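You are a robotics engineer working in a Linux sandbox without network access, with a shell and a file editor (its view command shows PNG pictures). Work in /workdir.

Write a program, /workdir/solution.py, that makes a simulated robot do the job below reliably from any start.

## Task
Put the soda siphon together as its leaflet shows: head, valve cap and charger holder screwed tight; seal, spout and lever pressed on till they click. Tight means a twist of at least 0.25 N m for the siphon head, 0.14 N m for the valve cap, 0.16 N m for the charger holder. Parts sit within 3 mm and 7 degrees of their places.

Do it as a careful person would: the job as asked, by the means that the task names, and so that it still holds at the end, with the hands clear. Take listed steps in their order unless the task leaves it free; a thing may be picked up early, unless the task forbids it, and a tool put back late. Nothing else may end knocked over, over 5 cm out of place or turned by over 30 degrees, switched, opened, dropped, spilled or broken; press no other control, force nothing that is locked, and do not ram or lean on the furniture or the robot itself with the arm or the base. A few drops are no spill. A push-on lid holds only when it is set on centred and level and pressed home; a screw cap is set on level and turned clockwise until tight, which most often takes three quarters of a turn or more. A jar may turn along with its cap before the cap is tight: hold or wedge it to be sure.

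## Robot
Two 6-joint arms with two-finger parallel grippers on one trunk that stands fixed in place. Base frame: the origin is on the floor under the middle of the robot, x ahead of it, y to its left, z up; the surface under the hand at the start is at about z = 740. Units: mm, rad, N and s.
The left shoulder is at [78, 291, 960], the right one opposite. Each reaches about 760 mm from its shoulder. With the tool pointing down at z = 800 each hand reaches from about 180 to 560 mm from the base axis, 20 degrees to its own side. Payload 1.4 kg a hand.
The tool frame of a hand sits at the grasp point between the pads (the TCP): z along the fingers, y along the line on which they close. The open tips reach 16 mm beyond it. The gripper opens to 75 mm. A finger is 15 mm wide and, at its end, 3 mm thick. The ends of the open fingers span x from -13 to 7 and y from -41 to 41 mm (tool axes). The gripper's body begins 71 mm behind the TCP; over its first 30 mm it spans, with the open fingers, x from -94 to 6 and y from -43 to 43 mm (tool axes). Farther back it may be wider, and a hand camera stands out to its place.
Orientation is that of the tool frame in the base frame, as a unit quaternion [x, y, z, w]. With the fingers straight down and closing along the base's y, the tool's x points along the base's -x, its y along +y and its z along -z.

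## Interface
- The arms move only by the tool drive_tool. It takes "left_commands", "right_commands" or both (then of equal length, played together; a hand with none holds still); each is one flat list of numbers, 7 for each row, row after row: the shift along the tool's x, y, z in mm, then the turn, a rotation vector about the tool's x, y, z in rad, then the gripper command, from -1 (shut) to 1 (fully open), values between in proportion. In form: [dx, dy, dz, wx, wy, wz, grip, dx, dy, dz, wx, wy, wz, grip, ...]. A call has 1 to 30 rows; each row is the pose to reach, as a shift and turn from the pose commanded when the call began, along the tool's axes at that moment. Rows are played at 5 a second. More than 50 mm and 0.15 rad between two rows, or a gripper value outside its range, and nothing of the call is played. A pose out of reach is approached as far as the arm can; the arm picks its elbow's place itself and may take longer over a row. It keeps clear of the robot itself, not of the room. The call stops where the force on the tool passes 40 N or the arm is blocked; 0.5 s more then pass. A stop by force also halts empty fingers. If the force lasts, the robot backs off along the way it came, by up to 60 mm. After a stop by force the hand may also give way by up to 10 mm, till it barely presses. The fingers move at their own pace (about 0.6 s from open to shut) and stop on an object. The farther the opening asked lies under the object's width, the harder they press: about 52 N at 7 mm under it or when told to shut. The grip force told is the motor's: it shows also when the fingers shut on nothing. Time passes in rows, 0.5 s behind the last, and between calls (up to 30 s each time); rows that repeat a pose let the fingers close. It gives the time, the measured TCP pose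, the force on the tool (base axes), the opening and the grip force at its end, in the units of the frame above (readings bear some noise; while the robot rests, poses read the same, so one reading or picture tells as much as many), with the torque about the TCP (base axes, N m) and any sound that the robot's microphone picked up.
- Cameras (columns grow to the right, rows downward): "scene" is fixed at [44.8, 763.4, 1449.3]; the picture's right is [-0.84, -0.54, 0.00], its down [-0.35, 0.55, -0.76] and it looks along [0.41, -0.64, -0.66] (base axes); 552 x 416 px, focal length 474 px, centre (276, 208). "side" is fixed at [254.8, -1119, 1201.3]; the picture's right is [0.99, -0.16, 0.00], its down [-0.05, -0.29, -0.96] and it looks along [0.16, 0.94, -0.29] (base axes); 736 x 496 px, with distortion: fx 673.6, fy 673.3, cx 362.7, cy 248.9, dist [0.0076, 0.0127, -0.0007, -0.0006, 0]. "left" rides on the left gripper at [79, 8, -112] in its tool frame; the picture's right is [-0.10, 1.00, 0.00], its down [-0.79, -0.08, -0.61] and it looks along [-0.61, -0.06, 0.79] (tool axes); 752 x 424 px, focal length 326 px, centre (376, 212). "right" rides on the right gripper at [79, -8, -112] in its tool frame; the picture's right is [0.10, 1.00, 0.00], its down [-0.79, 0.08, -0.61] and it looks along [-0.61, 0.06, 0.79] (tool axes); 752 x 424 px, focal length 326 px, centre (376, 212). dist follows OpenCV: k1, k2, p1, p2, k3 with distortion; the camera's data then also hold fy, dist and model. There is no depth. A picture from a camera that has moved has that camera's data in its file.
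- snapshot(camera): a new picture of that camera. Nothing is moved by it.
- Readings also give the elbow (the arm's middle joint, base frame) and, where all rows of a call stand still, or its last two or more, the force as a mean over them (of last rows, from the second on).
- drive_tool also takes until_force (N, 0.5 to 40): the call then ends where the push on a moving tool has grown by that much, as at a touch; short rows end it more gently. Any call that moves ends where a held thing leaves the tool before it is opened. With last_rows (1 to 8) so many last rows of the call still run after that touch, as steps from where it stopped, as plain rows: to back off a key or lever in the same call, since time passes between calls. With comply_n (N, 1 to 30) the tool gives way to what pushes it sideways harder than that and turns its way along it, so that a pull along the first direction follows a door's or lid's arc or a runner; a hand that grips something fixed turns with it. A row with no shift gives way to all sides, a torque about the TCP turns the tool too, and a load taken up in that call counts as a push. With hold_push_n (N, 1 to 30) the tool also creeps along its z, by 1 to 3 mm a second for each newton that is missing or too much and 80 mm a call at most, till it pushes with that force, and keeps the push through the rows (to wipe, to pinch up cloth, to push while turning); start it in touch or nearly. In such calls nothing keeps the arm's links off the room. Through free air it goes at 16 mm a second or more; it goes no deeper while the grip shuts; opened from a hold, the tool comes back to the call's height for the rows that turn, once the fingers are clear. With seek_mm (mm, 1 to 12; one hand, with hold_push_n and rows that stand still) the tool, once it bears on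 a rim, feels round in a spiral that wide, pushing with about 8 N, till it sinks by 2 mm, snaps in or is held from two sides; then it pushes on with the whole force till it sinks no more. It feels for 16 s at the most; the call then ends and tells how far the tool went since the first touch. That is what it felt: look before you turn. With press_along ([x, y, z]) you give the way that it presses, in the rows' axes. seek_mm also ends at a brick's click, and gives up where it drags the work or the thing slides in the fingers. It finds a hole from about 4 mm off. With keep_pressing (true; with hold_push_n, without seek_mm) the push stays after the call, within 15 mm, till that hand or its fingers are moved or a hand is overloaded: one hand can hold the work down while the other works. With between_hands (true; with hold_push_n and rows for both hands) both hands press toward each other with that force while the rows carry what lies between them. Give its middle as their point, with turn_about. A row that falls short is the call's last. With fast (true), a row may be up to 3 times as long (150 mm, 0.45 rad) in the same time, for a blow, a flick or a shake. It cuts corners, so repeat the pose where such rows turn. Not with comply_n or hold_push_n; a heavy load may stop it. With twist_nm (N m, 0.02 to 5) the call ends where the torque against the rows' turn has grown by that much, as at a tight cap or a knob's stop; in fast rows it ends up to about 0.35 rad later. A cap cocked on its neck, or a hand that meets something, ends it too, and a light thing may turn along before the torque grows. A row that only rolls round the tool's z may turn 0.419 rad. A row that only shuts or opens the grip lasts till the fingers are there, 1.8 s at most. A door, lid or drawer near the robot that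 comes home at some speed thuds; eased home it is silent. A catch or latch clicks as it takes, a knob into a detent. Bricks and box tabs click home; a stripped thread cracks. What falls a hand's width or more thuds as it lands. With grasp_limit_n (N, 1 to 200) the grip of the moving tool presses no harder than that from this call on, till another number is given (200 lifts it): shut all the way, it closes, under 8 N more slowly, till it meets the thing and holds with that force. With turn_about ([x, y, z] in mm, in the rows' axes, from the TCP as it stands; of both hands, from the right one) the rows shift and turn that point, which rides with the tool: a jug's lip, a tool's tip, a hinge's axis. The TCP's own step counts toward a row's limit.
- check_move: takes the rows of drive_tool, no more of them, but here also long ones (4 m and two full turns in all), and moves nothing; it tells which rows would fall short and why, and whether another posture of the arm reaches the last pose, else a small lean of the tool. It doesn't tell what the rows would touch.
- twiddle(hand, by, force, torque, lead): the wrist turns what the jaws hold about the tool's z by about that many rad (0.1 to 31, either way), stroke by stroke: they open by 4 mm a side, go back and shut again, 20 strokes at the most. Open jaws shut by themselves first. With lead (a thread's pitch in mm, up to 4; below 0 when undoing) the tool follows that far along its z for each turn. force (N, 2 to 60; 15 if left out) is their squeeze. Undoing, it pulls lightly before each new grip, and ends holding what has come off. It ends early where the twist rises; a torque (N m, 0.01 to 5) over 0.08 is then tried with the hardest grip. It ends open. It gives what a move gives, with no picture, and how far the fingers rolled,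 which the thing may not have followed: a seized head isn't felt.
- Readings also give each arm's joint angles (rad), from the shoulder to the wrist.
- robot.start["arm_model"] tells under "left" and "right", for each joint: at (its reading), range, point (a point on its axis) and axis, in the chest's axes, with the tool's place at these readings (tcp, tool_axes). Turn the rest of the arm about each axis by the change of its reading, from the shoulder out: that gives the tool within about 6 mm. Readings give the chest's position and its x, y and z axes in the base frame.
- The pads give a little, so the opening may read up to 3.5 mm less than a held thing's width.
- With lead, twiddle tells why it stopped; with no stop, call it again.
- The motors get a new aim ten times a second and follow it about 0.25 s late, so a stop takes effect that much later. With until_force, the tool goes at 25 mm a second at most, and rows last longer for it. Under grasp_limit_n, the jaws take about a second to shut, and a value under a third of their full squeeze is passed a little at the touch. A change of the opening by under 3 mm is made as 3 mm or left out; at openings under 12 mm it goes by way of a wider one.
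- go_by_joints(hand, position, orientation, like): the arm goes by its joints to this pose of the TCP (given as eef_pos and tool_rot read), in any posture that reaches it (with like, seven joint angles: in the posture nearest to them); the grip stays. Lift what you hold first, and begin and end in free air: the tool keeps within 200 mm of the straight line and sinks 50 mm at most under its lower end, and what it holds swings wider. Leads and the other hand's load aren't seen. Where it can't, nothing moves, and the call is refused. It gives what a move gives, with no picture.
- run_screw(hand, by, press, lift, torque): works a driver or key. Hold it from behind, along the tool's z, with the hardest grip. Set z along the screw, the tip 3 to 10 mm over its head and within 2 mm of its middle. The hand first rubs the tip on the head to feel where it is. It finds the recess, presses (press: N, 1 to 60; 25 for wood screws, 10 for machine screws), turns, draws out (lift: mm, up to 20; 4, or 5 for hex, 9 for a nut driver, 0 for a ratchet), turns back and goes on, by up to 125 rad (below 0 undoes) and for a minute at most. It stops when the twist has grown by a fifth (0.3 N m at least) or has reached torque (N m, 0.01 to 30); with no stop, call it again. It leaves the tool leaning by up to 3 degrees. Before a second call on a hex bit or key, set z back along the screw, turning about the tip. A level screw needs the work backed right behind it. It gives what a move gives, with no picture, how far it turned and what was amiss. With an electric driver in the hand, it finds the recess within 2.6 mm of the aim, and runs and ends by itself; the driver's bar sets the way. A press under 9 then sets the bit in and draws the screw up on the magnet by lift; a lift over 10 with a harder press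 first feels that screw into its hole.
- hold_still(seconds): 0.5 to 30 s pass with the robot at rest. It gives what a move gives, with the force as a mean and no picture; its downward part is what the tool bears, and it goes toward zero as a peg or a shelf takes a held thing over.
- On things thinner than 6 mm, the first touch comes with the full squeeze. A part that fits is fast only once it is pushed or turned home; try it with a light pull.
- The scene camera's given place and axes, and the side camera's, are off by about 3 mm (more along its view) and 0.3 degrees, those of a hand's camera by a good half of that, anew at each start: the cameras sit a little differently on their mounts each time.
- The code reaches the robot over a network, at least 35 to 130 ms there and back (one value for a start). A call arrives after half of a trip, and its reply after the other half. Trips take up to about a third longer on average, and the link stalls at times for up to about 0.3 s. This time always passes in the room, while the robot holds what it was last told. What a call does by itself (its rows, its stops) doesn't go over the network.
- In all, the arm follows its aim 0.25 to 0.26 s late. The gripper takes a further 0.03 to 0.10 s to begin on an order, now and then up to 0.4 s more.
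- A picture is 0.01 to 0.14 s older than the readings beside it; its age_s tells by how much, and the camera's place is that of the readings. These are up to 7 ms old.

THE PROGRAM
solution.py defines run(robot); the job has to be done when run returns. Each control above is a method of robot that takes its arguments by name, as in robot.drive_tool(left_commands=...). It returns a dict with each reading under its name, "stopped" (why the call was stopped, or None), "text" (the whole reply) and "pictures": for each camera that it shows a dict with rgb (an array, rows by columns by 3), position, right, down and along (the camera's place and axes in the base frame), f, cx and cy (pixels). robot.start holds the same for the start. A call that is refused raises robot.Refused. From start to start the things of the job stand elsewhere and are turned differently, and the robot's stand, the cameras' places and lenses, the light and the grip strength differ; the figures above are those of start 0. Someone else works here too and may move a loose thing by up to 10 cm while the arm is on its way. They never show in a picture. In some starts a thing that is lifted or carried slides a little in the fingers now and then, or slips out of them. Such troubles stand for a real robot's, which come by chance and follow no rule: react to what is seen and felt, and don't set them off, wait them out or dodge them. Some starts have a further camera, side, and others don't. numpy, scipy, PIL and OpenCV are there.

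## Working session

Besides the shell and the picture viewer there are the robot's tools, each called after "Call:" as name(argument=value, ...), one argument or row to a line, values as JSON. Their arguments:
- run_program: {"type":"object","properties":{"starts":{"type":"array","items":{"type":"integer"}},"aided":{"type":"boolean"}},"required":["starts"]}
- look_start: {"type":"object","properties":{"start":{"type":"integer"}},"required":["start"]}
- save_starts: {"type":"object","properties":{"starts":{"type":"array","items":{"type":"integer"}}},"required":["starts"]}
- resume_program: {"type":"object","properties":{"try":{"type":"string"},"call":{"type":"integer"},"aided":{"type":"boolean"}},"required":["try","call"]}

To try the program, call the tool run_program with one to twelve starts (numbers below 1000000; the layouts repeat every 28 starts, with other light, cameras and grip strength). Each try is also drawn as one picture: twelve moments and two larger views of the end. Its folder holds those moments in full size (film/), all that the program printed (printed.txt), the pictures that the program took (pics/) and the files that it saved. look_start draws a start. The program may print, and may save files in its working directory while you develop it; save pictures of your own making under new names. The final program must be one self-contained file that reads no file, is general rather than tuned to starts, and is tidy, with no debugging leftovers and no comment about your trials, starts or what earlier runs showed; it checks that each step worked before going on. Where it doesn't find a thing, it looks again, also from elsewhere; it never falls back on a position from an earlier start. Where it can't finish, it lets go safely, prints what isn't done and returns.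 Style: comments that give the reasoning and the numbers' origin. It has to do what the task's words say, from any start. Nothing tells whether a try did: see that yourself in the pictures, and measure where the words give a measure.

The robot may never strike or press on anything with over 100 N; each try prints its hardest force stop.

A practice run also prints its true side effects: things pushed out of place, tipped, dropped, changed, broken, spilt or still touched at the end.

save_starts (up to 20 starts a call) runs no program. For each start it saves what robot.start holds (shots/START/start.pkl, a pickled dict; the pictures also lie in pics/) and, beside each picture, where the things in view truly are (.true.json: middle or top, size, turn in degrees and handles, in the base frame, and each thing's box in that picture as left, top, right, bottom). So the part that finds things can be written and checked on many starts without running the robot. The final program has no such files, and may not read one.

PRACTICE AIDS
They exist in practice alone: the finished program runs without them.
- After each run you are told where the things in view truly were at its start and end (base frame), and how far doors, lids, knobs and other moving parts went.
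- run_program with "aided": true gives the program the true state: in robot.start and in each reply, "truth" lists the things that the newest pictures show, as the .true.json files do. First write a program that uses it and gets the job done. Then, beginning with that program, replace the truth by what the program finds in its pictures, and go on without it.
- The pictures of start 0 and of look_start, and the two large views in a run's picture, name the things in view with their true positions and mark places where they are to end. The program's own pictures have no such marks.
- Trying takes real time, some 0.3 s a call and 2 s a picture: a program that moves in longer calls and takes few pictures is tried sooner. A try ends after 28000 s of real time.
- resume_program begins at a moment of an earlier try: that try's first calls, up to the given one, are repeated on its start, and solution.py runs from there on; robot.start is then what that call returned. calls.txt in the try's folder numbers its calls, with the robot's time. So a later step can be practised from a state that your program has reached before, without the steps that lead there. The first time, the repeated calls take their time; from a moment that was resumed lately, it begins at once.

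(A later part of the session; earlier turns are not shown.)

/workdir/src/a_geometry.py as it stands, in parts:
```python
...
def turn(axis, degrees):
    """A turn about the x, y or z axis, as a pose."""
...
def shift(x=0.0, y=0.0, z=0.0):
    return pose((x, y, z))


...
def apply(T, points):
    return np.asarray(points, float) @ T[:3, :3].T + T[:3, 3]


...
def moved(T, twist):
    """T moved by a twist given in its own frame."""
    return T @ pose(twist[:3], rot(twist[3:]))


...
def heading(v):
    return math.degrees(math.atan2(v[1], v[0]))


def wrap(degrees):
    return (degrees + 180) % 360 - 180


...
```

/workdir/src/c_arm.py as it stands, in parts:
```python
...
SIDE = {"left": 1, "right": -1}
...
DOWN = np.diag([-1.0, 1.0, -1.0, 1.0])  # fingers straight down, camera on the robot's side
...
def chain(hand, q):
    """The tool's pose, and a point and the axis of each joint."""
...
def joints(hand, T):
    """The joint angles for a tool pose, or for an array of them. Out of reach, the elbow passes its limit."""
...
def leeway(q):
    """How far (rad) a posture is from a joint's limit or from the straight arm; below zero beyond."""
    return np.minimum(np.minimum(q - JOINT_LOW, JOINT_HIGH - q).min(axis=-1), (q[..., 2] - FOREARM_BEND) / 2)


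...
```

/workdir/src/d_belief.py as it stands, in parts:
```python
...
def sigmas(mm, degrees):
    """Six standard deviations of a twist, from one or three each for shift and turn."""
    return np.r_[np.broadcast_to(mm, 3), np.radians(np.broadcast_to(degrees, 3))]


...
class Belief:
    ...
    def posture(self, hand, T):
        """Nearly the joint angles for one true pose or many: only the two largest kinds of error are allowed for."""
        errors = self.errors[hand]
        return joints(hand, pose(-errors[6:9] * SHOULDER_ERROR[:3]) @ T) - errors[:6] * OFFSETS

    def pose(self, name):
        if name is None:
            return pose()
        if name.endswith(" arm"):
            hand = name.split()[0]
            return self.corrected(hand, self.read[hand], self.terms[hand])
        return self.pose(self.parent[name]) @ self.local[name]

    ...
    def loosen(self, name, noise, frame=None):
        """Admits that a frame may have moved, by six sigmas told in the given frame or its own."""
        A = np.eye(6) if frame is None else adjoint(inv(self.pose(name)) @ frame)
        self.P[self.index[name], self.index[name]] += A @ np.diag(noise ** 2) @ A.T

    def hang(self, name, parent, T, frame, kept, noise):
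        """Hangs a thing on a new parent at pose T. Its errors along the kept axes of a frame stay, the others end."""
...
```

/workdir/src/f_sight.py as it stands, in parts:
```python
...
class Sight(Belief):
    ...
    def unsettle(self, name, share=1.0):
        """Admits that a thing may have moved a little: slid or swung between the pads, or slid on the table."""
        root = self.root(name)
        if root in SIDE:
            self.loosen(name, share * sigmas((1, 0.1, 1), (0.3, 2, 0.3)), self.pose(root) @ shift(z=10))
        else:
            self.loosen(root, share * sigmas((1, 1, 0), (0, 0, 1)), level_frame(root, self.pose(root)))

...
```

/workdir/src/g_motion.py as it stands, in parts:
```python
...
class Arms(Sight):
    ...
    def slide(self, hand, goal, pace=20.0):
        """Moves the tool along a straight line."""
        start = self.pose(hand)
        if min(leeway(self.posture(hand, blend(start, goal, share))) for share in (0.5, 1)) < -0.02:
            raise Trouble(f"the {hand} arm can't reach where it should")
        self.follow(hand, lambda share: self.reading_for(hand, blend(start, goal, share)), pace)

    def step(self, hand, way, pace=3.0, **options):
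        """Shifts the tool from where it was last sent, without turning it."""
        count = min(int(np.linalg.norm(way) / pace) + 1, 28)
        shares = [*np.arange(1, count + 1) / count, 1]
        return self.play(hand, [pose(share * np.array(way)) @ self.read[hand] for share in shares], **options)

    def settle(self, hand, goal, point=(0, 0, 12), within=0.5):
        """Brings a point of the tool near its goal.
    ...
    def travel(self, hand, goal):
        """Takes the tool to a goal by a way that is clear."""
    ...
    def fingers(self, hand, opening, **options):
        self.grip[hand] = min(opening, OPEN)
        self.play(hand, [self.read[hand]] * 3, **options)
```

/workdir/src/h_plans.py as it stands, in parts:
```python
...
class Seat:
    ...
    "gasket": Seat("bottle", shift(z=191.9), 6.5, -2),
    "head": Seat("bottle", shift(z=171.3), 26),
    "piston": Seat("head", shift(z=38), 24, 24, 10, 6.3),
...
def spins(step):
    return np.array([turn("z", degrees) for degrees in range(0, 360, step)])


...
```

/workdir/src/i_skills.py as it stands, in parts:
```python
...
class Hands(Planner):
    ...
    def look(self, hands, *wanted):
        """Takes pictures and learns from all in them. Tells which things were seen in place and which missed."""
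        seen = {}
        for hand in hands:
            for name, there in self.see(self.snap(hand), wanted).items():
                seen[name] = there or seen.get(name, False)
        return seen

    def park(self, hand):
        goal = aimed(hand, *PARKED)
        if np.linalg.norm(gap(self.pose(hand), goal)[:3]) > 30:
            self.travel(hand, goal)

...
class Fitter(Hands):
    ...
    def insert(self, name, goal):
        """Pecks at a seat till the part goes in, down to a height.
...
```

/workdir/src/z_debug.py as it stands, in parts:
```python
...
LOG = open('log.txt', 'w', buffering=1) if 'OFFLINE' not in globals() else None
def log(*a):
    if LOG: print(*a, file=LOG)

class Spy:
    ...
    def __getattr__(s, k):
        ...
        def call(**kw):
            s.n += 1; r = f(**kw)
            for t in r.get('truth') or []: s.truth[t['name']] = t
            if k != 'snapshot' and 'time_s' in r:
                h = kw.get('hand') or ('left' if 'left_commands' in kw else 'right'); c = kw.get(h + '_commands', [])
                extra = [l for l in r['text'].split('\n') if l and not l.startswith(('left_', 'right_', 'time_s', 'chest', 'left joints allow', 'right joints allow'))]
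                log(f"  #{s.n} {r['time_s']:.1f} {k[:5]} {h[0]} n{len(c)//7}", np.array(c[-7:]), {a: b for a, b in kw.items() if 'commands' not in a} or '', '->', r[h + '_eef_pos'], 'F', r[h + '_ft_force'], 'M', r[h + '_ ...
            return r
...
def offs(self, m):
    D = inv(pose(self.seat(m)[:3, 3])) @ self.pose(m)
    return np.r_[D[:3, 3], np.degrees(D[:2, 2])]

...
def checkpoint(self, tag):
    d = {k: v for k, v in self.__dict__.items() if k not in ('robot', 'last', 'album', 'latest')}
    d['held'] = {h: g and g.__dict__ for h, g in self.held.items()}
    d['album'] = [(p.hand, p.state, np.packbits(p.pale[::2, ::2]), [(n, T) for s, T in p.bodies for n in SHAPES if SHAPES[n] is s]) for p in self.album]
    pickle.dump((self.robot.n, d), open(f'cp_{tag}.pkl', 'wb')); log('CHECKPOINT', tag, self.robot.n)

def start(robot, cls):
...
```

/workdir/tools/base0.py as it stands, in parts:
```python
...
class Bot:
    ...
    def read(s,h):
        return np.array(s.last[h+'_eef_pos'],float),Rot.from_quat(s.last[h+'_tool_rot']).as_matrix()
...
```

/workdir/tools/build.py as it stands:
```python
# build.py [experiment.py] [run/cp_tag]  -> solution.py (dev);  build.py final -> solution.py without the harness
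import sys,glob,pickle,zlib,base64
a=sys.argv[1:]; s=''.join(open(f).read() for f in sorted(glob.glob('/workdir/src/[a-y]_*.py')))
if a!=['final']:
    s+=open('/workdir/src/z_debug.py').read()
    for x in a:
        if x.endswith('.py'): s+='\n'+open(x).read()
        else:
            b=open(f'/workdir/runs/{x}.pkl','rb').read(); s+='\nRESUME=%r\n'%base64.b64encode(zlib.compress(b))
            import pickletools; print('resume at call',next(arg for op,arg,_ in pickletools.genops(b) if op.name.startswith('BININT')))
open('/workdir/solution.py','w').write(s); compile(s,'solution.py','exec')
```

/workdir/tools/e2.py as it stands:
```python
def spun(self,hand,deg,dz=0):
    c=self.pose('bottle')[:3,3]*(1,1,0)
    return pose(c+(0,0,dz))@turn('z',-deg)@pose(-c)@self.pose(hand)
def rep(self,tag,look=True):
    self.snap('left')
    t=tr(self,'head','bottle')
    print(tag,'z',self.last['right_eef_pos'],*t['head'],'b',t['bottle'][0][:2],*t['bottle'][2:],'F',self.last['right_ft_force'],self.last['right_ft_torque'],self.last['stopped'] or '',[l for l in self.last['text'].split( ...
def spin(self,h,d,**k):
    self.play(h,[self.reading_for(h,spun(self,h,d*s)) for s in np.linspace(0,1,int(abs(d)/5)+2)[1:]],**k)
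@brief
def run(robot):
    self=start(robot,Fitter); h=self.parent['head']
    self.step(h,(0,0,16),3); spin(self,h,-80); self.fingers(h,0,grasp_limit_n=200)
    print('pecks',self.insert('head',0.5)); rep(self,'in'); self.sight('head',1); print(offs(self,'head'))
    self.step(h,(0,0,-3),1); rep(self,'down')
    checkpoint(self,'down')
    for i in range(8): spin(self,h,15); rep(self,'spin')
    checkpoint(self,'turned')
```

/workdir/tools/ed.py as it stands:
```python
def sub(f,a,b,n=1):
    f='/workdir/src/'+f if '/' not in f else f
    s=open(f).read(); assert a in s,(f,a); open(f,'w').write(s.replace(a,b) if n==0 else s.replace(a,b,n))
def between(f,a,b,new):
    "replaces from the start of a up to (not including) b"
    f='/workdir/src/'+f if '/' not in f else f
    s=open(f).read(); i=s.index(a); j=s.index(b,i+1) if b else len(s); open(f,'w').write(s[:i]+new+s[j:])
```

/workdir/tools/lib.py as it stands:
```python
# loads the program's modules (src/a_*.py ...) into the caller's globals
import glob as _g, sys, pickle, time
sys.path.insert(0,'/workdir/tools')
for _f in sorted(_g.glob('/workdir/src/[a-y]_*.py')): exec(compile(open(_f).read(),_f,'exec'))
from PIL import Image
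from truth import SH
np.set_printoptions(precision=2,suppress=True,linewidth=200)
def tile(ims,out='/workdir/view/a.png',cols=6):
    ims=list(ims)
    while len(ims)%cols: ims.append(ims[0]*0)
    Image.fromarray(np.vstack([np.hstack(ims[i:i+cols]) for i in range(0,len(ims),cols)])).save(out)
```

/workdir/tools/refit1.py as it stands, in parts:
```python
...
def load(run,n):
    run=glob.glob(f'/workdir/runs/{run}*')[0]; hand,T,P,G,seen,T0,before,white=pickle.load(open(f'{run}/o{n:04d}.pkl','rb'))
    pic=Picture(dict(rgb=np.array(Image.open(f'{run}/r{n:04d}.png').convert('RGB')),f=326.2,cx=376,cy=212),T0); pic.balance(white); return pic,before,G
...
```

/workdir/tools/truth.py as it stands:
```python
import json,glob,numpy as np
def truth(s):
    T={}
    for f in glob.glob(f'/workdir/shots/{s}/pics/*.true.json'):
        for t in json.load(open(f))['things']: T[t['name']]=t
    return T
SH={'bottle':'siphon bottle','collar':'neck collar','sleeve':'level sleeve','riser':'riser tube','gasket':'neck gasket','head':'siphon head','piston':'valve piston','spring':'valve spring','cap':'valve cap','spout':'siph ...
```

Call:
resume_program(
  try="018_start2805",
  call=321,
  aided=true,
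)

```text
start 2805: the program ran to its end; ended at 998 s after 390 calls; force stops 0; side effects: sf head is still touched; picture: runs/022_start2805/film.png
truly, at the start (base frame, mm): siphon bottle middle [497.0, 18.0, 832.0], turned -52.0 degrees; neck collar middle [287.0, -110.0, 744.0], turned -72.0 degrees; level sleeve middle [522.0, 326.0, 769.0], turned 156.0 degrees; riser tube middle [277.0, 89.0, 750.0], turned 174.0 degrees; neck gasket middle [445.0, 253.0, 743.0], turned 34.0 degrees; valve piston middle [598.0, -449.0, 758.0], turned -7.0 degrees; valve spring middle [519.0, -445.0, 746.0], turned -22.0 degrees; gas charger middle [331.0, 226.0, 772.0], turned 172.0 degrees; siphon head middle [621.0, -276.0, 771.0], turned 83.0 degrees; valve cap middle [361.0, -357.0, 747.0], turned -2.0 degrees; inlet seal middle [352.0, -35.0, 745.0], turned -65.0 degrees; charger holder middle [438.0, -355.0, 756.0], turned 125.0 degrees; siphon spout middle [371.0, -265.0, 747.0], turned -71.0 degrees; siphon lever middle [288.0, -244.0, 749.0], turned 108.0 degrees; draining block middle [522.0, 221.0, 759.0], turned -96.0 degrees; walnut fudge bar middle [426.0, 560.0, 748.0], turned 4.0 degrees
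truly, at the end (base frame, mm): siphon bottle middle [366.0, 65.0, 833.0], turned -60.0 degrees; neck collar middle [366.0, 64.0, 903.0], turned 70.0 degrees; level sleeve middle [366.0, 64.0, 899.0], turned 71.0 degrees; riser tube middle [366.0, 64.0, 846.0], turned 88.0 degrees; valve piston middle [598.0, -449.0, 758.0], turned -7.0 degrees; valve spring middle [519.0, -445.0, 746.0], turned -22.0 degrees; gas charger middle [331.0, 226.0, 772.0], turned 172.0 degrees; siphon head middle [364.0, 51.0, 951.0], turned -139.0 degrees; valve cap middle [361.0, -357.0, 747.0], turned -2.0 degrees; inlet seal middle [352.0, -35.0, 745.0], turned -65.0 degrees; charger holder middle [438.0, -355.0, 756.0], turned 125.0 degrees; siphon spout middle [371.0, -265.0, 747.0], turned -71.0 degrees; siphon lever middle [288.0, -244.0, 749.0], turned 108.0 degrees; draining block middle [522.0, 221.0, 759.0], turned -96.0 degrees; leaflet middle [715.0, 62.0, 873.0], turned -80.0 degrees; walnut fudge bar middle [426.0, 560.0, 748.0], turned 4.0 degrees
EXC Trouble("the head doesn't go in") ['run:1817', 'run:1840', 'insert:1741']
```

```bash
cd /workdir; grep -E 'PECK|look' runs/022*/log.txt | cut -c1-200
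```

```text
  #326 look r seen HEAD  | head rel [-1.41 -0.61 33.47  0.27  0.1 ] sd [1.53 1.5  1.09 0.35 0.28 2.27]
  #327 look l seen col BOTTLE | MISSED HEAD | head rel [-1.64 -0.58 33.46  0.28  0.09] sd [1.33 1.3  1.09 0.35 0.28 2.26]
  #329 look r seen HEAD  | head rel [ 0.28  0.07 29.48  0.08 -0.2 ] sd [1.32 1.3  1.08 0.32 0.27 2.26]
  #330 look l seen col BOTTLE | MISSED HEAD | head rel [ 0.27  0.1  29.47  0.08 -0.2 ] sd [1.32 1.29 1.08 0.32 0.27 2.25]
PECK head False aim [0. 0.] from [ 0.08  0.37 28.62 -0.27 -0.43] to [-0.03  0.68 27.58 -0.56 -0.82]
PECK head False aim [-0.18  0.17] from [ 0.65  0.61 28.02 -0.15 -0.49] to [-0.46  2.18 25.71 -0.47 -1.29]
PECK head False aim [ 0.03 -0.35] from [ 0.83 -0.67 27.28 -0.05 -0.23] to [-0.57 -0.22 25.22 -0.4  -0.46]
PECK head False aim [0.26 0.34] from [-0.57 -1.53 27.05  1.11  1.3 ] to [-0.35 -1.15 19.16  1.47  1.36]
PECK head False aim [-0.49 -0.09] from [-1.23 -0.89 21.14  0.25  0.33] to [-0.93 -0.93 16.92  0.24  0.33]
  #383 look r seen HEAD  | head rel [-0.1  -1.39 17.65 -0.48  1.37] sd [1.32 1.33 1.07 0.34 0.27 2.27]
  #384 look l seen HEAD col BOTTLE  | head rel [ 0.03 -0.73 17.26 -0.56  1.46] sd [0.14 0.48 0.18 0.19 0.12 2.26]
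PECK head False aim [ 0.47 -0.3 ] from [ 0.54 -0.78 19.61 -0.49  0.37] to [-1.01  1.19 11.2  -0.05 -0.25]
PECK head False aim [-0.16  0.59] from [-0.4   0.49 13.8  -0.45  0.01] to [-1.53  0.41 11.02 -0.23 -0.3 ]
PECK head False aim [-0.31 -0.59] from [ 0.05 -0.33 13.56 -0.03 -0.09] to [-1.72  0.29  9.98  0.42 -0.71]
PECK head False aim [0.66 0.24] from [ 0.57 -0.35 12.64  0.87  0.73] to [ 0.38  1.52 10.19  0.78 -0.01]
PECK head False aim [-0.69  0.29] from [-0.67 -0.17 12.39  0.24  0.54] to [-1.22  1.15 10.26  0.23 -0.33]
  #428 look r seen HEAD  | head rel [-0.23 -0.41 11.09  0.21  0.73] sd [0.94 1.03 0.86 0.32 0.22 2.28]
  #429 look l seen HEAD BOTTLE  | head rel [-0.56  0.11 11.93  0.41  0.7 ] sd [0.15 0.47 0.18 0.19 0.1  2.13]
PECK head False aim [ 0.33 -0.72] from [ 0.76 -0.97 12.63 -0.07  0.19] to [ 0.66 -0.66 11.94 -0.53 -0.24]
PECK head False aim [0.25 0.79] from [ 0.47  0.5  14.45  0.19  0.57] to [ 0.02  1.85 10.97  0.28 -0.09]
PECK head False aim [-0.75 -0.43] from [ 0.48  0.44 13.36 -1.03 -0.64] to [-0.64 -0.1  12.52 -1.3  -1.  ]
PECK head False aim [ 0.88 -0.2 ] from [ 0.22 -0.32 14.7  -0.07  0.43] to [-0.2   0.56 10.28  0.54 -0.14]
PECK head False aim [-0.54  0.77] from [-0.46  0.59 12.15  0.03  0.21] to [-0.97  0.72 10.11  0.07 -0.2 ]
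  #474 look r seen HEAD  | head rel [ 0.43  0.29 10.83 -0.15  0.18] sd [0.94 1.02 0.86 0.31 0.22 2.15]
  #475 look l seen HEAD col BOTTLE  | head rel [-0.18  0.78 11.59  0.22  0.07] sd [0.13 0.43 0.17 0.2  0.09 2.14]
PECK head False aim [-0.13 -0.96] from [ 0.18 -0.83 12.37 -0.05 -0.05] to [-1.37 -1.6  11.55 -0.08 -0.08]
PECK head False aim [0.77 0.64] from [ 0.53 -0.29 13.7   0.18  1.16] to [-0.3   1.76 11.22  0.33  0.4 ]
PECK head False aim [-1.03  0.04] from [-0.36  0.16 13.24 -0.38  0.3 ] to [-0.76  0.12 12.37 -0.56  0.02]
PECK head False aim [ 0.75 -0.75] from [ 0.51 -0.78 15.17 -0.54  0.28] to [-1.03 -0.96 11.69  0.11  0.13]
PECK head False aim [-0.05  1.09] from [-0.35  0.92 14.36  0.27  1.  ] to [-0.75  3.15 11.31  0.32  0.06]
  #524 look r seen HEAD  | head rel [ 1.29  1.05 11.92  0.21  0.38] sd [0.91 0.99 0.84 0.31 0.22 2.16]
  #525 look l seen HEAD col BOTTLE  | head rel [-0.12  1.62 11.74  0.49  0.35] sd [0.14 0.42 0.16 0.2  0.09 2.15]
PECK head False aim [-0. -0.] from [ 0.02  0.17 14.14 -0.38 -0.05] to [-0.64  0.08 11.82 -0.48 -0.4 ]
PECK head False aim [0.25 0.03] from [ 0.06 -0.48 13.79  0.13  0.36] to [-0.3  -0.49 10.86  0.23  0.22]
PECK head False aim [-0.29  0.2 ] from [-0.24  0.38 12.76  0.3   0.57] to [-1.45  0.98 10.77 -0.02 -0.25]
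PECK head False aim [ 0.09 -0.42] from [-0.25 -0.49 13.3   0.15  0.21] to [-0.21 -0.51 11.28  0.04 -0.17]
PECK head False aim [0.25 0.43] from [-0.05  0.43 13.19  0.31  0.21] to [-0.32  0.73 10.57  0.3  -0.02]
  #571 look r seen HEAD  | head rel [ 0.02  0.4  11.21  0.35  0.11] sd [0.89 0.97 0.83 0.31 0.21 2.17]
  #572 look l seen HEAD col BOTTLE  | head rel [-0.32  1.67 11.43  0.59  0.05] sd [0.14 0.4  0.15 0.2  0.09 2.16]
PECK head False aim [-0.53 -0.17] from [ 0.17  0.27 13.15 -0.38 -0.29] to [ 0.22 -0.05 12.42 -0.72 -0.6 ]
PECK head False aim [ 0.55 -0.26] from [ 0.2  -0.55 15.17 -0.03  0.23] to [-0.05 -0.68 11.15 -0.04  0.12]
PECK head False aim [-0.25  0.61] from [-0.47  0.36 13.16  0.18  0.5 ] to [-1.21  0.6  10.73  0.42  0.22]
PECK head False aim [-0.24 -0.66] from [ 0.2  -0.44 12.51 -0.08 -0.04] to [-0.61 -0.18 12.15 -0.33 -0.41]
PECK head False aim [0.67 0.35] from [ 0.53  0.07 14.68  0.3   0.29] to [ 0.13  0.3  10.95  0.32  0.03]
  #615 look r seen HEAD  | head rel [ 0.19  0.29 11.64  0.42  0.03] sd [0.88 0.95 0.82 0.3  0.21 2.18]
  #616 look l seen HEAD col BOTTLE  | head rel [-0.47  1.27 11.18  0.45  0.13] sd [0.15 0.43 0.17 0.23 0.1  2.13]
PECK head False aim [-0.76  0.2 ] from [ 0.16  0.45 13.95 -0.23 -0.23] to [-0.44  0.45 11.79 -0.7  -0.61]
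PECK head False aim [ 0.45 -0.7 ] from [ 0.44 -0.97 14.77  0.18  0.26] to [-0.69 -0.36 10.65  0.33 -0.  ]
PECK head False aim [0.15 0.85] from [ 0.21  0.52 13.64  0.06  0.24] to [-0.01  0.44 10.63  0.18  0.18]
PECK head False aim [-0.72 -0.55] from [ 0.23 -0.51 12.72 -0.13  0.14] to [-0.4  -0.33 11.89 -0.39 -0.16]
PECK head False aim [ 0.93 -0.08] from [ 1.11 -0.31 14.57  0.08  0.25] to [ 0.45 -0.88 10.96  0.06 -0.02]
  #664 look r seen HEAD  | head rel [-0.08  0.71 11.64  0.17 -0.19] sd [0.88 0.95 0.81 0.31 0.21 2.15]
  #665 look l seen HEAD col BOTTLE  | head rel [-0.69  1.71 11.69  0.33 -0.36] sd [0.15 0.4  0.15 0.21 0.09 2.13]
PECK head False aim [-0.65  0.71] from [-0.65  0.88 13.4   0.39 -0.27] to [-1.5   0.92 11.1   0.25 -0.62]
PECK head False aim [ 0. -1.] from [ 0.01 -0.91 13.52 -0.05 -0.43] to [-0.3  -0.86 11.58 -0.23 -0.71]
PECK head False aim [0.7  0.76] from [ 0.74  0.15 14.    0.51  0.8 ] to [ 0.3   1.37 10.86  0.57  0.27]
PECK head False aim [-1.06 -0.09] from [-0.22 -0.1  13.3  -0.38  0.04] to [-1.98 -0.75 11.41 -0.39 -0.2 ]
PECK head False aim [ 0.86 -0.66] from [ 0.37 -0.9  13.97  0.12  0.5 ] to [-0.5  -0.61 10.55  0.31  0.11]
```

```bash
cd /workdir; python - <<'EOF'
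s=open('tools/e2.py').read()
i=s.index("    print('pecks'")
s=s[:i]+'''    print('pecks',self.insert('head',12.5)); rep(self,'in')
    self.step(h,(0,0,-5),1); rep(self,'down')
    checkpoint(self,'down')
    for i in range(8): spin(self,h,15); rep(self,'spin')
    checkpoint(self,'turned')
    self.fingers(h,32); rep(self,'open')
'''
open('tools/e2.py','w').write(s)
EOF
python tools/build.py tools/e2.py 018_start2805/cp_head_in
```

```text
resume at call 321
```

Call:
resume_program(
  try="018_start2805",
  call=321,
  aided=true,
)

```text
start 2805: the program ran to its end; ended at 686 s after 102 calls; force stops 0; side effects: none; picture: runs/023_start2805/film.png
truly, at the start (base frame, mm): siphon bottle middle [497.0, 18.0, 832.0], turned -52.0 degrees; neck collar middle [287.0, -110.0, 744.0], turned -72.0 degrees; level sleeve middle [522.0, 326.0, 769.0], turned 156.0 degrees; riser tube middle [277.0, 89.0, 750.0], turned 174.0 degrees; neck gasket middle [445.0, 253.0, 743.0], turned 34.0 degrees; valve piston middle [598.0, -449.0, 758.0], turned -7.0 degrees; valve spring middle [519.0, -445.0, 746.0], turned -22.0 degrees; gas charger middle [331.0, 226.0, 772.0], turned 172.0 degrees; siphon head middle [621.0, -276.0, 771.0], turned 83.0 degrees; valve cap middle [361.0, -357.0, 747.0], turned -2.0 degrees; inlet seal middle [352.0, -35.0, 745.0], turned -65.0 degrees; charger holder middle [438.0, -355.0, 756.0], turned 125.0 degrees; siphon spout middle [371.0, -265.0, 747.0], turned -71.0 degrees; siphon lever middle [288.0, -244.0, 749.0], turned 108.0 degrees; draining block middle [522.0, 221.0, 759.0], turned -96.0 degrees; walnut fudge bar middle [426.0, 560.0, 748.0], turned 4.0 degrees
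truly, at the end (base frame, mm): siphon bottle middle [370.0, 65.0, 832.0], turned -66.0 degrees; neck collar middle [370.0, 66.0, 902.0], turned 65.0 degrees; level sleeve middle [370.0, 66.0, 898.0], turned 62.0 degrees; riser tube middle [371.0, 66.0, 846.0], turned 78.0 degrees; valve piston middle [598.0, -449.0, 758.0], turned -7.0 degrees; valve spring middle [519.0, -445.0, 746.0], turned -22.0 degrees; gas charger middle [331.0, 226.0, 772.0], turned 172.0 degrees; siphon head middle [359.0, 73.0, 950.0], turned 101.0 degrees; valve cap middle [361.0, -357.0, 747.0], turned -2.0 degrees; inlet seal middle [352.0, -35.0, 745.0], turned -65.0 degrees; charger holder middle [438.0, -355.0, 756.0], turned 125.0 degrees; siphon spout middle [371.0, -265.0, 747.0], turned -71.0 degrees; siphon lever middle [288.0, -244.0, 749.0], turned 108.0 degrees; draining block middle [522.0, 221.0, 759.0], turned -96.0 degrees; leaflet middle [715.0, 62.0, 873.0], turned -80.0 degrees; walnut fudge bar middle [426.0, 560.0, 748.0], turned 4.0 degrees
pecks 6
in z [362.8, 66.5, 988.6] [364.0, 53.0, 952.0] [920.0, 984.0] 1 -140.0 b [365.0, 66.0] 0 -58.0 F [5.2, 3.8, 2.1] [0.01, 0.05, -0.04]  
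down z [361.3, 66.3, 987.3] [363.0, 53.0, 951.0] [920.0, 982.0] 0 -140.0 b [365.0, 65.0] 0 -58.0 F [5.8, 2.4, 7.1] [-0.07, 0.17, 0.07]  
spin z [361.0, 65.8, 987.3] [361.0, 53.0, 951.0] [920.0, 982.0] 0 -155.0 b [365.0, 65.0] 0 -58.0 F [4.6, 1.3, 7.6] [-0.19, 0.24, 0.06]  
spin z [360.6, 66.1, 987.4] [358.0, 54.0, 951.0] [920.0, 982.0] 0 -169.0 b [365.0, 65.0] 0 -58.0 F [1.3, -0.1, 4.1] [-0.04, 0.04, 0.1]  
spin z [360.0, 66.5, 987.9] [355.0, 57.0, 950.0] [919.0, 981.0] 0 176.0 b [365.0, 65.0] 0 -58.0 F [3.4, 1.2, 4.2] [-0.05, 0.05, 0.06]  
spin z [359.3, 67.5, 987.6] [354.0, 60.0, 950.0] [919.0, 981.0] 0 161.0 b [365.0, 65.0] 0 -58.0 F [2.7, 1.1, 6.1] [0.0, 0.08, 0.07]  
spin z [359.0, 68.0, 987.4] [353.0, 63.0, 950.0] [919.0, 981.0] 0 146.0 b [365.0, 65.0] 0 -58.0 F [-3.6, -6.9, -2.4] [0.1, 0.03, 0.14]  
spin z [360.5, 69.6, 987.6] [353.0, 68.0, 950.0] [919.0, 981.0] 0 131.0 b [366.0, 66.0] 0 -60.0 F [3.0, 4.3, 5.7] [-0.06, -0.03, 0.05]  
spin z [361.0, 70.3, 986.8] [355.0, 71.0, 950.0] [919.0, 981.0] 0 116.0 b [367.0, 66.0] 0 -62.0 F [-3.8, -5.5, -2.1] [-0.16, 0.18, 0.1]  
spin z [363.4, 70.7, 986.4] [359.0, 73.0, 950.0] [919.0, 981.0] 0 101.0 b [370.0, 65.0] 0 -66.0 F [-3.3, -7.3, -2.6] [-0.15, 0.06, 0.13]  
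open z [363.2, 70.9, 986.5] [359.0, 73.0, 950.0] [919.0, 981.0] 0 101.0 b [370.0, 65.0] 0 -66.0 F [-2.6, -5.7, -2.7] [-0.01, 0.0, 0.08]
```

```bash
cd /workdir
python - <<'EOF'
exec(open('/workdir/tools/ed.py').read())
sub('z_debug.py',"""                extra = [""","""                pickle.dump((s.n, k, kw, {a: b for a, b in r.items() if a not in ('pictures', 'truth')}), CALLS); CALLS.flush()
                extra = [""")
sub('z_debug.py',"def log(*a):","CALLS = LOG and open('calls.pkl', 'wb')\ndef log(*a):")
sub('h_plans.py','Seat("bottle", shift(z=171.3), 26)','Seat("bottle", shift(z=180), 18)')
s=open('tools/e2.py').read()
i=s.index("@brief")
s=s[:i]+'''def arcs(self,name,z):
    F=pose(apply(self.pose(name),(0,0,z))); out=[]
    for h in SIDE:
        for lean in (0,10,15,20,30):
            P=F@spins(10)@turn('y',-lean)@DOWN@shift(-1,0,-7); ok=leeway(self.posture(h,P))>.1
            out.append((h,lean,''.join('#' if o else '.' for o in ok)))
    return out
@brief
def run(robot):
    self=start(robot,Fitter); h=self.parent['head']
    self.fingers(h,36); self.hang('head','bottle',self.pose('head'),self.pose('head'),np.ones(6),sigmas(1,1)); self.held[h]=None
    self.slide(h,self.pose(h)@shift(z=-35)); self.unsettle('bottle',4); print(self.look(['left','right'],'head','bottle'),offs(self,'head'))
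    for a in arcs(self,'head',52): print(*a)
    self.park('right'); self.grip['left']=40
    h='left'; G=lambda a:pose(apply(self.pose('head'),(0,0,52)))@turn('z',a)@turn('y',-15)@DOWN@shift(-1,0,-7)
    self.travel(h,G(10)@shift(z=-25)); self.unsettle('bottle',2); print(self.look([h],'head','bottle'))
    self.slide(h,G(10),6); self.unsettle('bottle',1); self.look([h],'head','bottle'); self.settle(h,G(10)); self.fingers(h,0,grasp_limit_n=200)
    checkpoint(self,'gripped')
    for i in range(4): self.step(h,(0,0,-2.5),1); rep(self,'down')
    for i in range(7): spin(self,h,15); rep(self,'spin')
'''
s=s.replace("self.last['right_eef_pos']","self.last['left_eef_pos']").replace("right_ft","left_ft")
open('tools/e2.py','w').write(s)
EOF
python tools/build.py tools/e2.py 023_start2805/cp_turned
```

```text
resume at call 421
```

Call:
resume_program(
  try="023_start2805",
  call=421,
  aided=true,
)

```text
start 2805: the program ran to its end; ended at 732 s after 38 calls; force stops 0; side effects: sf head is still touched; picture: runs/024_start2805/film.png
truly, at the start (base frame, mm): siphon bottle middle [497.0, 18.0, 832.0], turned -52.0 degrees; neck collar middle [287.0, -110.0, 744.0], turned -72.0 degrees; level sleeve middle [522.0, 326.0, 769.0], turned 156.0 degrees; riser tube middle [277.0, 89.0, 750.0], turned 174.0 degrees; neck gasket middle [445.0, 253.0, 743.0], turned 34.0 degrees; valve piston middle [598.0, -449.0, 758.0], turned -7.0 degrees; valve spring middle [519.0, -445.0, 746.0], turned -22.0 degrees; gas charger middle [331.0, 226.0, 772.0], turned 172.0 degrees; siphon head middle [621.0, -276.0, 771.0], turned 83.0 degrees; valve cap middle [361.0, -357.0, 747.0], turned -2.0 degrees; inlet seal middle [352.0, -35.0, 745.0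], turned -65.0 degrees; charger holder middle [438.0, -355.0, 756.0], turned 125.0 degrees; siphon spout middle [371.0, -265.0, 747.0], turned -71.0 degrees; siphon lever middle [288.0, -244.0, 749.0], turned 108.0 degrees; draining block middle [522.0, 221.0, 759.0], turned -96.0 degrees; walnut fudge bar middle [426.0, 560.0, 748.0], turned 4.0 degrees
truly, at the end (base frame, mm): siphon bottle middle [370.0, 65.0, 833.0], turned -67.0 degrees; neck collar middle [371.0, 65.0, 903.0], turned 65.0 degrees; level sleeve middle [371.0, 66.0, 899.0], turned 62.0 degrees; riser tube middle [371.0, 66.0, 846.0], turned 77.0 degrees; valve piston middle [598.0, -449.0, 758.0], turned -7.0 degrees; valve spring middle [519.0, -445.0, 746.0], turned -22.0 degrees; gas charger middle [331.0, 226.0, 772.0], turned 172.0 degrees; siphon head middle [380.0, 74.0, 949.0], turned -2.0 degrees; valve cap middle [361.0, -357.0, 747.0], turned -2.0 degrees; inlet seal middle [352.0, -35.0, 745.0], turned -65.0 degrees; charger holder middle [438.0, -355.0, 756.0], turned 125.0 degrees; siphon spout middle [371.0, -265.0, 747.0], turned -71.0 degrees; siphon lever middle [288.0, -244.0, 749.0], turned 108.0 degrees; draining block middle [522.0, 221.0, 759.0], turned -96.0 degrees; leaflet middle [715.0, 62.0, 873.0], turned -80.0 degrees
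{'head': True, 'collar': True, 'bottle': True, 'block': True, 'piston': True} [ 2.1   2.51  1.81 -0.38 -0.7 ]
left 0 ......##.............###............
left 10 #####...................############
left 15 #####...................############
left 20 #####...................############
left 30 #####...................############
right 0 ....................................
right 10 ....................................
right 15 ...#####............................
right 20 ###########.........................
right 30 ############.......................#
{'head': True}
down z [370.9, 65.3, 980.3] [359.0, 73.0, 950.0] [919.0, 981.0] 0 101.0 b [370.0, 66.0] 0 -66.0 F [5.1, -4.2, 5.9] [0.12, 0.28, 0.01]  
down z [371.1, 65.8, 979.6] [359.0, 73.0, 950.0] [919.0, 981.0] 0 101.0 b [370.0, 66.0] 0 -66.0 F [3.3, -4.2, 9.5] [0.25, 0.26, 0.01]  
down z [371.3, 66.0, 979.1] [359.0, 73.0, 950.0] [919.0, 981.0] 0 101.0 b [370.0, 66.0] 0 -66.0 F [1.6, -1.7, 11.8] [0.31, 0.3, 0.05]  
down z [371.6, 66.2, 978.7] [359.0, 73.0, 950.0] [919.0, 981.0] 0 101.0 b [370.0, 65.0] 0 -66.0 F [1.2, -2.7, 15.1] [0.28, 0.23, 0.05]  
spin z [370.8, 65.9, 978.3] [361.0, 76.0, 950.0] [919.0, 981.0] 0 87.0 b [370.0, 65.0] 0 -66.0 F [1.6, -1.9, 16.3] [0.17, 0.15, 0.07]  
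spin z [370.2, 65.8, 978.1] [364.0, 77.0, 950.0] [919.0, 981.0] 0 72.0 b [370.0, 65.0] 0 -66.0 F [-3.6, 2.3, 12.2] [-0.08, -0.14, 0.07]  
spin z [369.4, 65.6, 978.1] [368.0, 78.0, 950.0] [918.0, 981.0] 0 57.0 b [370.0, 65.0] 0 -66.0 F [-4.0, 3.3, 9.2] [-0.24, -0.12, 0.08]  
spin z [369.7, 66.7, 978.2] [371.0, 78.0, 949.0] [918.0, 981.0] 0 42.0 b [370.0, 65.0] 0 -67.0 F [-0.1, 0.8, 12.9] [-0.14, 0.0, 0.11]  
spin z [369.0, 65.9, 977.8] [375.0, 77.0, 949.0] [918.0, 981.0] 0 28.0 b [370.0, 65.0] 0 -67.0 F [-3.7, 2.9, 11.5] [-0.21, -0.09, 0.12]  
spin z [369.0, 66.6, 977.8] [378.0, 76.0, 949.0] [918.0, 980.0] 0 13.0 b [370.0, 65.0] 0 -67.0 F [-4.8, 3.7, 9.9] [-0.26, 0.03, 0.07]  
spin z [369.4, 67.0, 977.7] [380.0, 74.0, 949.0] [918.0, 980.0] 0 -2.0 b [370.0, 65.0] 0 -67.0 F [-4.4, 4.6, 9.3] [-0.25, -0.05, 0.04]
```

```bash
cd /workdir; python - <<'EOF'
s=open('tools/e2.py').read()
i=s.index("    for a in arcs(")
s=s[:i]+'''    self.park('right'); self.grip['left']=40
    h='left'; G=lambda a:pose(apply(self.pose('head'),(0,0,52)))@turn('z',a)@turn('y',-15)@DOWN@shift(-1,0,-7)
    self.travel(h,G(30)@shift(z=-25)); self.unsettle('bottle',2); self.look([h],'head','bottle')
    for k in range(3):
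        self.slide(h,G(30),6); self.unsettle('bottle',1); print(self.look([h],'head','bottle')); self.settle(h,G(30)); self.fingers(h,0,grasp_limit_n=200)
        self.step(h,(0,0,-(12,16,26)[k]),2); rep(self,'down'); a0=heading(self.pose(h)[:3,1])
        if k==0: spin(self,h,130); rep(self,'spin')
        if k==1:
            for i in range(11): spin(self,h,10); rep(self,'spin')
        if k==2:
            for i in range(8): spin(self,h,6); rep(self,'spin')
        self.local['head']=self.local['head']@turn('z',wrap(heading(self.pose(h)[:3,1])-a0))
        self.step(h,(0,0,(12,16,26)[k]),3); self.fingers(h,36); self.loosen('head',sigmas(0,(0,0,8))); self.look([h],'head'); rep(self,'open')
        T=self.pose(h); d=wrap(heading(G(30)[:3,1])-heading(T[:3,1]))%360
        spin(self,h,-d)
'''
s=s.replace("np.linspace(0,1,int(abs(d)/5)+2)","np.linspace(0,1,int(abs(d)/6)+2)")
open('tools/e2.py','w').write(s)
EOF
python tools/build.py tools/e2.py 023_start2805/cp_turned
```

```text
resume at call 421
```

Call:
resume_program(
  try="023_start2805",
  call=421,
  aided=true,
)

```text
start 2805: the program ran to its end; ended at 791 s after 87 calls; force stops 0; side effects: none; picture: runs/025_start2805/film.png
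truly, at the start (base frame, mm): siphon bottle middle [497.0, 18.0, 832.0], turned -52.0 degrees; neck collar middle [287.0, -110.0, 744.0], turned -72.0 degrees; level sleeve middle [522.0, 326.0, 769.0], turned 156.0 degrees; riser tube middle [277.0, 89.0, 750.0], turned 174.0 degrees; neck gasket middle [445.0, 253.0, 743.0], turned 34.0 degrees; valve piston middle [598.0, -449.0, 758.0], turned -7.0 degrees; valve spring middle [519.0, -445.0, 746.0], turned -22.0 degrees; gas charger middle [331.0, 226.0, 772.0], turned 172.0 degrees; siphon head middle [621.0, -276.0, 771.0], turned 83.0 degrees; valve cap middle [361.0, -357.0, 747.0], turned -2.0 degrees; inlet seal middle [352.0, -35.0, 745.0], turned -65.0 degrees; charger holder middle [438.0, -355.0, 756.0], turned 125.0 degrees; siphon spout middle [371.0, -265.0, 747.0], turned -71.0 degrees; siphon lever middle [288.0, -244.0, 749.0], turned 108.0 degrees; draining block middle [522.0, 221.0, 759.0], turned -96.0 degrees; walnut fudge bar middle [426.0, 560.0, 748.0], turned 4.0 degrees
truly, at the end (base frame, mm): siphon bottle middle [368.0, 67.0, 832.0], turned -68.0 degrees; neck collar middle [368.0, 67.0, 902.0], turned 63.0 degrees; valve piston middle [598.0, -449.0, 758.0], turned -7.0 degrees; valve spring middle [519.0, -445.0, 746.0], turned -22.0 degrees; gas charger middle [331.0, 226.0, 772.0], turned 172.0 degrees; siphon head middle [358.0, 59.0, 948.0], turned 174.0 degrees; valve cap middle [361.0, -357.0, 747.0], turned -2.0 degrees; inlet seal middle [352.0, -35.0, 745.0], turned -65.0 degrees; charger holder middle [438.0, -355.0, 756.0], turned 125.0 degrees; siphon spout middle [371.0, -265.0, 747.0], turned -71.0 degrees; siphon lever middle [288.0, -244.0, 749.0], turned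 108.0 degrees; draining block middle [522.0, 221.0, 759.0], turned -96.0 degrees; leaflet middle [715.0, 62.0, 873.0], turned -80.0 degrees
n z [370.2, 64.4, 975.5] [380.0, 57.0, 948.0] [917.0, 979.0] 0 -84.0 b [370.0, 65.0] 0 -67.0 F [-3.5, 2.9, 23.1] [-0.1, 0.14, 0.07]  
spin z [370.6, 64.7, 975.5] [379.0, 55.0, 948.0] [917.0, 979.0] 0 -95.0 b [370.0, 65.0] 0 -67.0 F [-3.6, 2.4, 23.3] [-0.24, -0.12, 0.11]  
spin z [369.8, 64.2, 975.2] [377.0, 54.0, 948.0] [917.0, 979.0] 0 -104.0 b [370.0, 65.0] 0 -67.0 F [-3.1, 3.8, 22.0] [-0.24, -0.05, 0.04]  
spin z [369.9, 64.9, 974.9] [375.0, 53.0, 948.0] [917.0, 979.0] 0 -114.0 b [370.0, 65.0] 0 -67.0 F [-3.8, 2.9, 23.1] [-0.25, -0.08, 0.07]  
spin z [369.3, 64.4, 974.8] [373.0, 52.0, 948.0] [917.0, 979.0] 0 -124.0 b [371.0, 65.0] 0 -67.0 F [-4.1, 4.5, 22.1] [-0.31, 0.11, 0.12]  
spin z [369.3, 64.4, 974.7] [371.0, 52.0, 948.0] [917.0, 979.0] 0 -134.0 b [371.0, 65.0] 0 -68.0 F [-3.0, 4.9, 22.6] [-0.3, 0.14, 0.08]  
spin z [369.4, 64.7, 974.8] [368.0, 52.0, 948.0] [917.0, 979.0] 0 -144.0 b [371.0, 65.0] 0 -68.0 F [-3.6, 4.5, 23.3] [-0.38, 0.1, 0.08]  
open z [372.3, 63.1, 978.7] [369.0, 53.0, 948.0] [917.0, 979.0] 0 -144.0 b [371.0, 66.0] 0 -68.0 F [-1.2, 0.5, -0.2] [-0.02, 0.0, -0.01]  
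{'head': True}
down z [372.2, 66.5, 967.9] [369.0, 53.0, 948.0] [917.0, 979.0] 0 -145.0 b [371.0, 66.0] 0 -68.0 F [0.9, -1.3, 33.2] [0.43, 0.45, 0.0]  
spin z [372.6, 67.1, 966.7] [368.0, 53.0, 948.0] [917.0, 979.0] 0 -146.0 b [371.0, 66.0] 0 -68.0 F [-2.3, 0.1, 28.1] [0.54, 0.36, 0.08]  
spin z [372.4, 66.9, 966.5] [367.0, 53.0, 948.0] [917.0, 979.0] 0 -152.0 b [371.0, 66.0] 0 -68.0 F [-1.2, -1.9, 29.7] [0.61, 0.24, 0.1]  
spin z [372.2, 66.8, 966.4] [366.0, 54.0, 948.0] [917.0, 979.0] 0 -158.0 b [371.0, 66.0] 0 -68.0 F [-2.4, 0.0, 28.4] [0.48, 0.31, 0.05]  
spin z [372.1, 66.9, 966.2] [365.0, 54.0, 948.0] [917.0, 979.0] 0 -163.0 b [371.0, 66.0] 0 -68.0 F [-3.7, 0.3, 26.8] [0.35, -0.08, 0.05]  
spin z [371.9, 66.7, 965.9] [364.0, 55.0, 948.0] [917.0, 979.0] 0 -169.0 b [371.0, 66.0] 0 -68.0 F [-4.1, 0.4, 27.4] [0.27, -0.04, 0.07]  
spin z [371.2, 66.1, 966.0] [363.0, 56.0, 948.0] [917.0, 979.0] 0 -174.0 b [371.0, 66.0] 0 -68.0 F [-2.4, 2.3, 25.3] [0.13, 0.06, 0.09]  
spin z [371.0, 66.5, 965.9] [362.0, 57.0, 948.0] [916.0, 979.0] 0 180.0 b [371.0, 66.0] 0 -68.0 F [-2.0, 1.6, 26.5] [0.44, 0.28, 0.11]  
spin z [371.2, 66.6, 965.7] [361.0, 58.0, 947.0] [916.0, 978.0] 0 174.0 b [371.0, 66.0] 0 -68.0 F [-4.1, 3.2, 27.2] [0.0, 0.02, 0.09]  
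open z [376.0, 62.7, 979.0] [358.0, 59.0, 948.0] [917.0, 979.0] 0 174.0 b [368.0, 67.0] 0 -68.0 F [-0.3, -0.3, 1.1] [-0.01, -0.08, 0.0]
```

```bash
cd /workdir; export OPENBLAS_NUM_THREADS=1; cat > tools/fitk.py <<'EOF'
exec(open('/workdir/tools/lib.py').read())
import glob
def calls(run):
    f=open(glob.glob(f'/workdir/runs/{run}*/calls.pkl')[0],'rb')
    while True:
        try: yield pickle.load(f)
        except EOFError: return
if __name__=='__main__':
  h=sys.argv[2]; C=None; D=[]
  for n,k,kw,r in calls(sys.argv[1]):
    if h+'_commands' not in kw: continue
    q=np.delete(r[h+'_joint angles'],2); T=chain(h,q)[0]
    Tr=pose(r[h+'_eef_pos'],Rotation.from_quat(r[h+'_tool_rot']).as_matrix())
    C=Tr if C is None else moved(C,np.array(kw[h+'_commands'][-7:-1]))
    _,pts,ax=chain(h,q); F=np.array(r[h+'_ft_force']); M=np.array(r[h+'_ft_torque'])
    tau=(np.cross(ax,(T[:3,3]-pts)/1000)@F+ax@M)
    D.append(np.r_[joints(h,C)-joints(h,Tr),tau])
  D=np.array(D); d=np.diff(D,axis=0)
  print(np.c_[D[:,:6]*1000,D[:,6:]][::3].round(1))
  for j in range(6):
    K=-(d[:,6+j]@d[:,6+j])/(d[:,j]@d[:,6+j]); print(j,round(K,1),np.corrcoef(d[:,j],d[:,6+j])[0,1].round(2),d[:,6+j].std().round(2))
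EOF
python tools/fitk.py 025 left
```

```text
[[  0.    0.    0.    0.    0.    0.    0.2   0.4   0.7   0.3   0.1  -0.1]
 [ -2.1  -3.6   6.3 -13.5  10.7  -8.5   0.1   0.3   0.7   0.5  -0.1  -0. ]
 [ -2.6  11.4  21.4 -26.9   7.9  -9.1   0.2  -7.   -5.4  -0.2   0.2  -0. ]
 [  0.2  -3.6   1.7   3.6  -5.3  -8.6  -0.1  -0.1   0.    0.1   0.   -0. ]
 [  1.6  -2.5   6.   -3.4   7.9   1.   -0.2   0.6   0.8   0.4   0.1  -0.1]
 [  0.2  10.1  31.8 -34.1   3.5   0.3   0.1  -8.1  -5.6   0.2   0.3  -0.1]
 [ -4.4  20.2  19.  -27.2  -5.5  -7.9  -0.2  -8.9  -5.9   0.3   0.1  -0. ]
 [ -0.4  15.6  27.  -37.2  -5.2 -10.6  -0.   -8.9  -5.6   0.3  -0.1   0.1]
 [ -0.2  21.7  15.6 -28.9  -4.8 -17.8  -0.5  -8.3  -4.7   0.9  -0.1   0.2]
 [ -0.4  -1.7   1.5  -1.7  -6.1  -9.6  -0.3  -0.1   1.5   1.5   0.1   0.2]
 [ -2.6  -7.1   8.6 -10.3   7.6  -4.7  -0.5   0.7   1.9   1.5   0.1  -0.3]
 [ -0.5  -8.8  12.2 -14.2   8.5  -0.4  -0.1  -0.3  -0.7  -0.6   0.    0. ]
 [ -2.9  25.1  23.2 -29.1  -3.   11.1   0.2 -11.7  -8.5  -0.2   0.2  -0.1]
 [ -2.4  21.9  22.5 -36.   -7.1   3.2   0.5 -10.   -6.7   0.5   0.1  -0.1]
 [ -5.   19.2  25.7 -46.9 -11.9  -8.   -0.2  -9.2  -5.9   0.5   0.3  -0.1]
 [  0.2  -5.8  -0.4  -2.6  -3.   -1.9   0.    0.8   2.2   1.6   0.   -0.1]]
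0 -3185.5 0.07 0.38
1 390.3 -0.92 3.19
2 504.0 -0.68 2.59
3 -357.4 0.21 0.76
4 96.8 -0.24 0.13
5 81.1 -0.26 0.12
```

```bash
cd /workdir; python - <<'EOF'
s=open('tools/e2.py').read()
i=s.index("    for k in range(3):")
s=s[:i]+'''    for k in range(10):
        self.slide(h,G(30),6); self.unsettle('bottle',1); self.look([h],'head','bottle'); self.settle(h,G(30)); self.fingers(h,0,grasp_limit_n=200)
        self.step(h,(0,0,-12),2); a0=heading(self.pose(h)[:3,1]); spin(self,h,135,twist_nm=0.2); rep(self,'spin')
        if self.last['stopped']:
            checkpoint(self,'snug')
            for i in range(7): spin(self,h,2); rep(self,'more')
            return
        self.local['head']=self.local['head']@turn('z',wrap(heading(self.pose(h)[:3,1])-a0))
        self.step(h,(0,0,12),3); self.fingers(h,36); self.loosen('head',sigmas((0,0,1),(0,0,8))); self.look([h],'head')
        T=self.pose(h); d=wrap(heading(G(30)[:3,1])-heading(T[:3,1]))%360
        spin(self,h,-d)
'''
s=s.replace("print(tag,'z',self.last['left_eef_pos'],*t['head'],'b',t['bottle'][0][:2],*t['bottle'][2:],","print(tag,t['head'][0][2],t['head'][3],'b',t['bottle'][0][:2],*t['bottle'][2:],")
open('tools/e2.py','w').write(s)
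EOF
python tools/build.py tools/e2.py 023_start2805/cp_turned
```

```text
resume at call 421
```

Call:
resume_program(
  try="023_start2805",
  call=421,
  aided=true,
)

```text
start 2805: the program ran to its end; ended at 903 s after 122 calls; force stops 0; side effects: sf head is still touched; picture: runs/026_start2805/film.png
truly, at the start (base frame, mm): siphon bottle middle [497.0, 18.0, 832.0], turned -52.0 degrees; neck collar middle [287.0, -110.0, 744.0], turned -72.0 degrees; level sleeve middle [522.0, 326.0, 769.0], turned 156.0 degrees; riser tube middle [277.0, 89.0, 750.0], turned 174.0 degrees; neck gasket middle [445.0, 253.0, 743.0], turned 34.0 degrees; valve piston middle [598.0, -449.0, 758.0], turned -7.0 degrees; valve spring middle [519.0, -445.0, 746.0], turned -22.0 degrees; gas charger middle [331.0, 226.0, 772.0], turned 172.0 degrees; siphon head middle [621.0, -276.0, 771.0], turned 83.0 degrees; valve cap middle [361.0, -357.0, 747.0], turned -2.0 degrees; inlet seal middle [352.0, -35.0, 745.0], turned -65.0 degrees; charger holder middle [438.0, -355.0, 756.0], turned 125.0 degrees; siphon spout middle [371.0, -265.0, 747.0], turned -71.0 degrees; siphon lever middle [288.0, -244.0, 749.0], turned 108.0 degrees; draining block middle [522.0, 221.0, 759.0], turned -96.0 degrees; walnut fudge bar middle [426.0, 560.0, 748.0], turned 4.0 degrees
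truly, at the end (base frame, mm): siphon bottle middle [379.0, 61.0, 832.0], turned -94.0 degrees; neck collar middle [378.0, 61.0, 902.0], turned 38.0 degrees; valve piston middle [598.0, -449.0, 758.0], turned -7.0 degrees; valve spring middle [519.0, -445.0, 746.0], turned -22.0 degrees; gas charger middle [331.0, 226.0, 772.0], turned 172.0 degrees; siphon head middle [370.0, 51.0, 942.0], turned -174.0 degrees; valve cap middle [361.0, -357.0, 747.0], turned -2.0 degrees; inlet seal middle [352.0, -35.0, 745.0], turned -65.0 degrees; charger holder middle [438.0, -355.0, 756.0], turned 125.0 degrees; siphon spout middle [371.0, -265.0, 747.0], turned -71.0 degrees; siphon lever middle [288.0, -244.0, 749.0], turned 108.0 degrees; draining block middle [522.0, 221.0, 759.0], turned -96.0 degrees; leaflet middle [715.0, 62.0, 873.0], turned -80.0 degrees
{'head': True, 'collar': True, 'bottle': True, 'block': True, 'piston': True} [ 2.35  2.4   1.78 -0.23 -0.68]
spin 949.0 -35.0 b [370.0, 65.0] 0 -68.0 F [-1.5, 3.4, 13.9] [-0.29, 0.2, 0.05]  
spin 948.0 -169.0 b [371.0, 64.0] 1 -69.0 F [2.0, 1.9, 15.7] [-0.36, 0.21, 0.08]  
spin 947.0 55.0 b [372.0, 64.0] 1 -71.0 F [-1.2, 5.3, 15.9] [-0.36, 0.21, 0.1]  
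spin 946.0 -79.0 b [372.0, 63.0] 1 -73.0 F [-1.6, 4.6, 16.8] [-0.27, 0.35, 0.05]  
spin 945.0 146.0 b [374.0, 63.0] 1 -75.0 F [-2.3, 3.8, 17.6] [-0.19, 0.27, 0.06]  
spin 944.0 11.0 b [375.0, 62.0] 1 -77.0 F [-1.4, 4.6, 13.1] [-0.21, 0.2, 0.05]  
spin 943.0 -124.0 b [376.0, 61.0] 1 -80.0 F [2.0, 2.0, 20.1] [-0.11, 0.39, 0.11]  
spin 942.0 -161.0 b [378.0, 62.0] 0 -81.0 F [-1.5, 1.8, 1.6] [-0.05, -0.1, 0.01] stopped in row 7 (left hand): the torque grew by the amount asked; the commanded pose is now the measured one ['stopped in row 7 (left hand): the torque grew by the amount asked; the commanded pose is now the measured one']
more 942.0 -162.0 b [378.0, 61.0] 0 -82.0 F [-3.9, 2.1, 0.9] [0.21, 0.14, 0.13]  
more 942.0 -164.0 b [378.0, 61.0] 0 -84.0 F [3.2, -4.1, 6.0] [0.25, 0.32, 0.12]  
more 942.0 -166.0 b [378.0, 61.0] 0 -86.0 F [-4.4, 4.2, -0.7] [-0.14, -0.07, 0.1]  
more 942.0 -168.0 b [379.0, 61.0] 0 -88.0 F [4.4, -2.9, 7.2] [0.27, 0.3, 0.14]  
more 942.0 -170.0 b [379.0, 61.0] 0 -90.0 F [2.4, -0.5, 5.3] [-0.15, 0.18, 0.11]  
more 942.0 -172.0 b [379.0, 61.0] 0 -92.0 F [-3.9, 4.0, 0.6] [-0.14, 0.0, 0.11]  
more 942.0 -174.0 b [379.0, 61.0] 0 -94.0 F [2.4, -2.4, 6.5] [0.07, -0.02, 0.18]
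```

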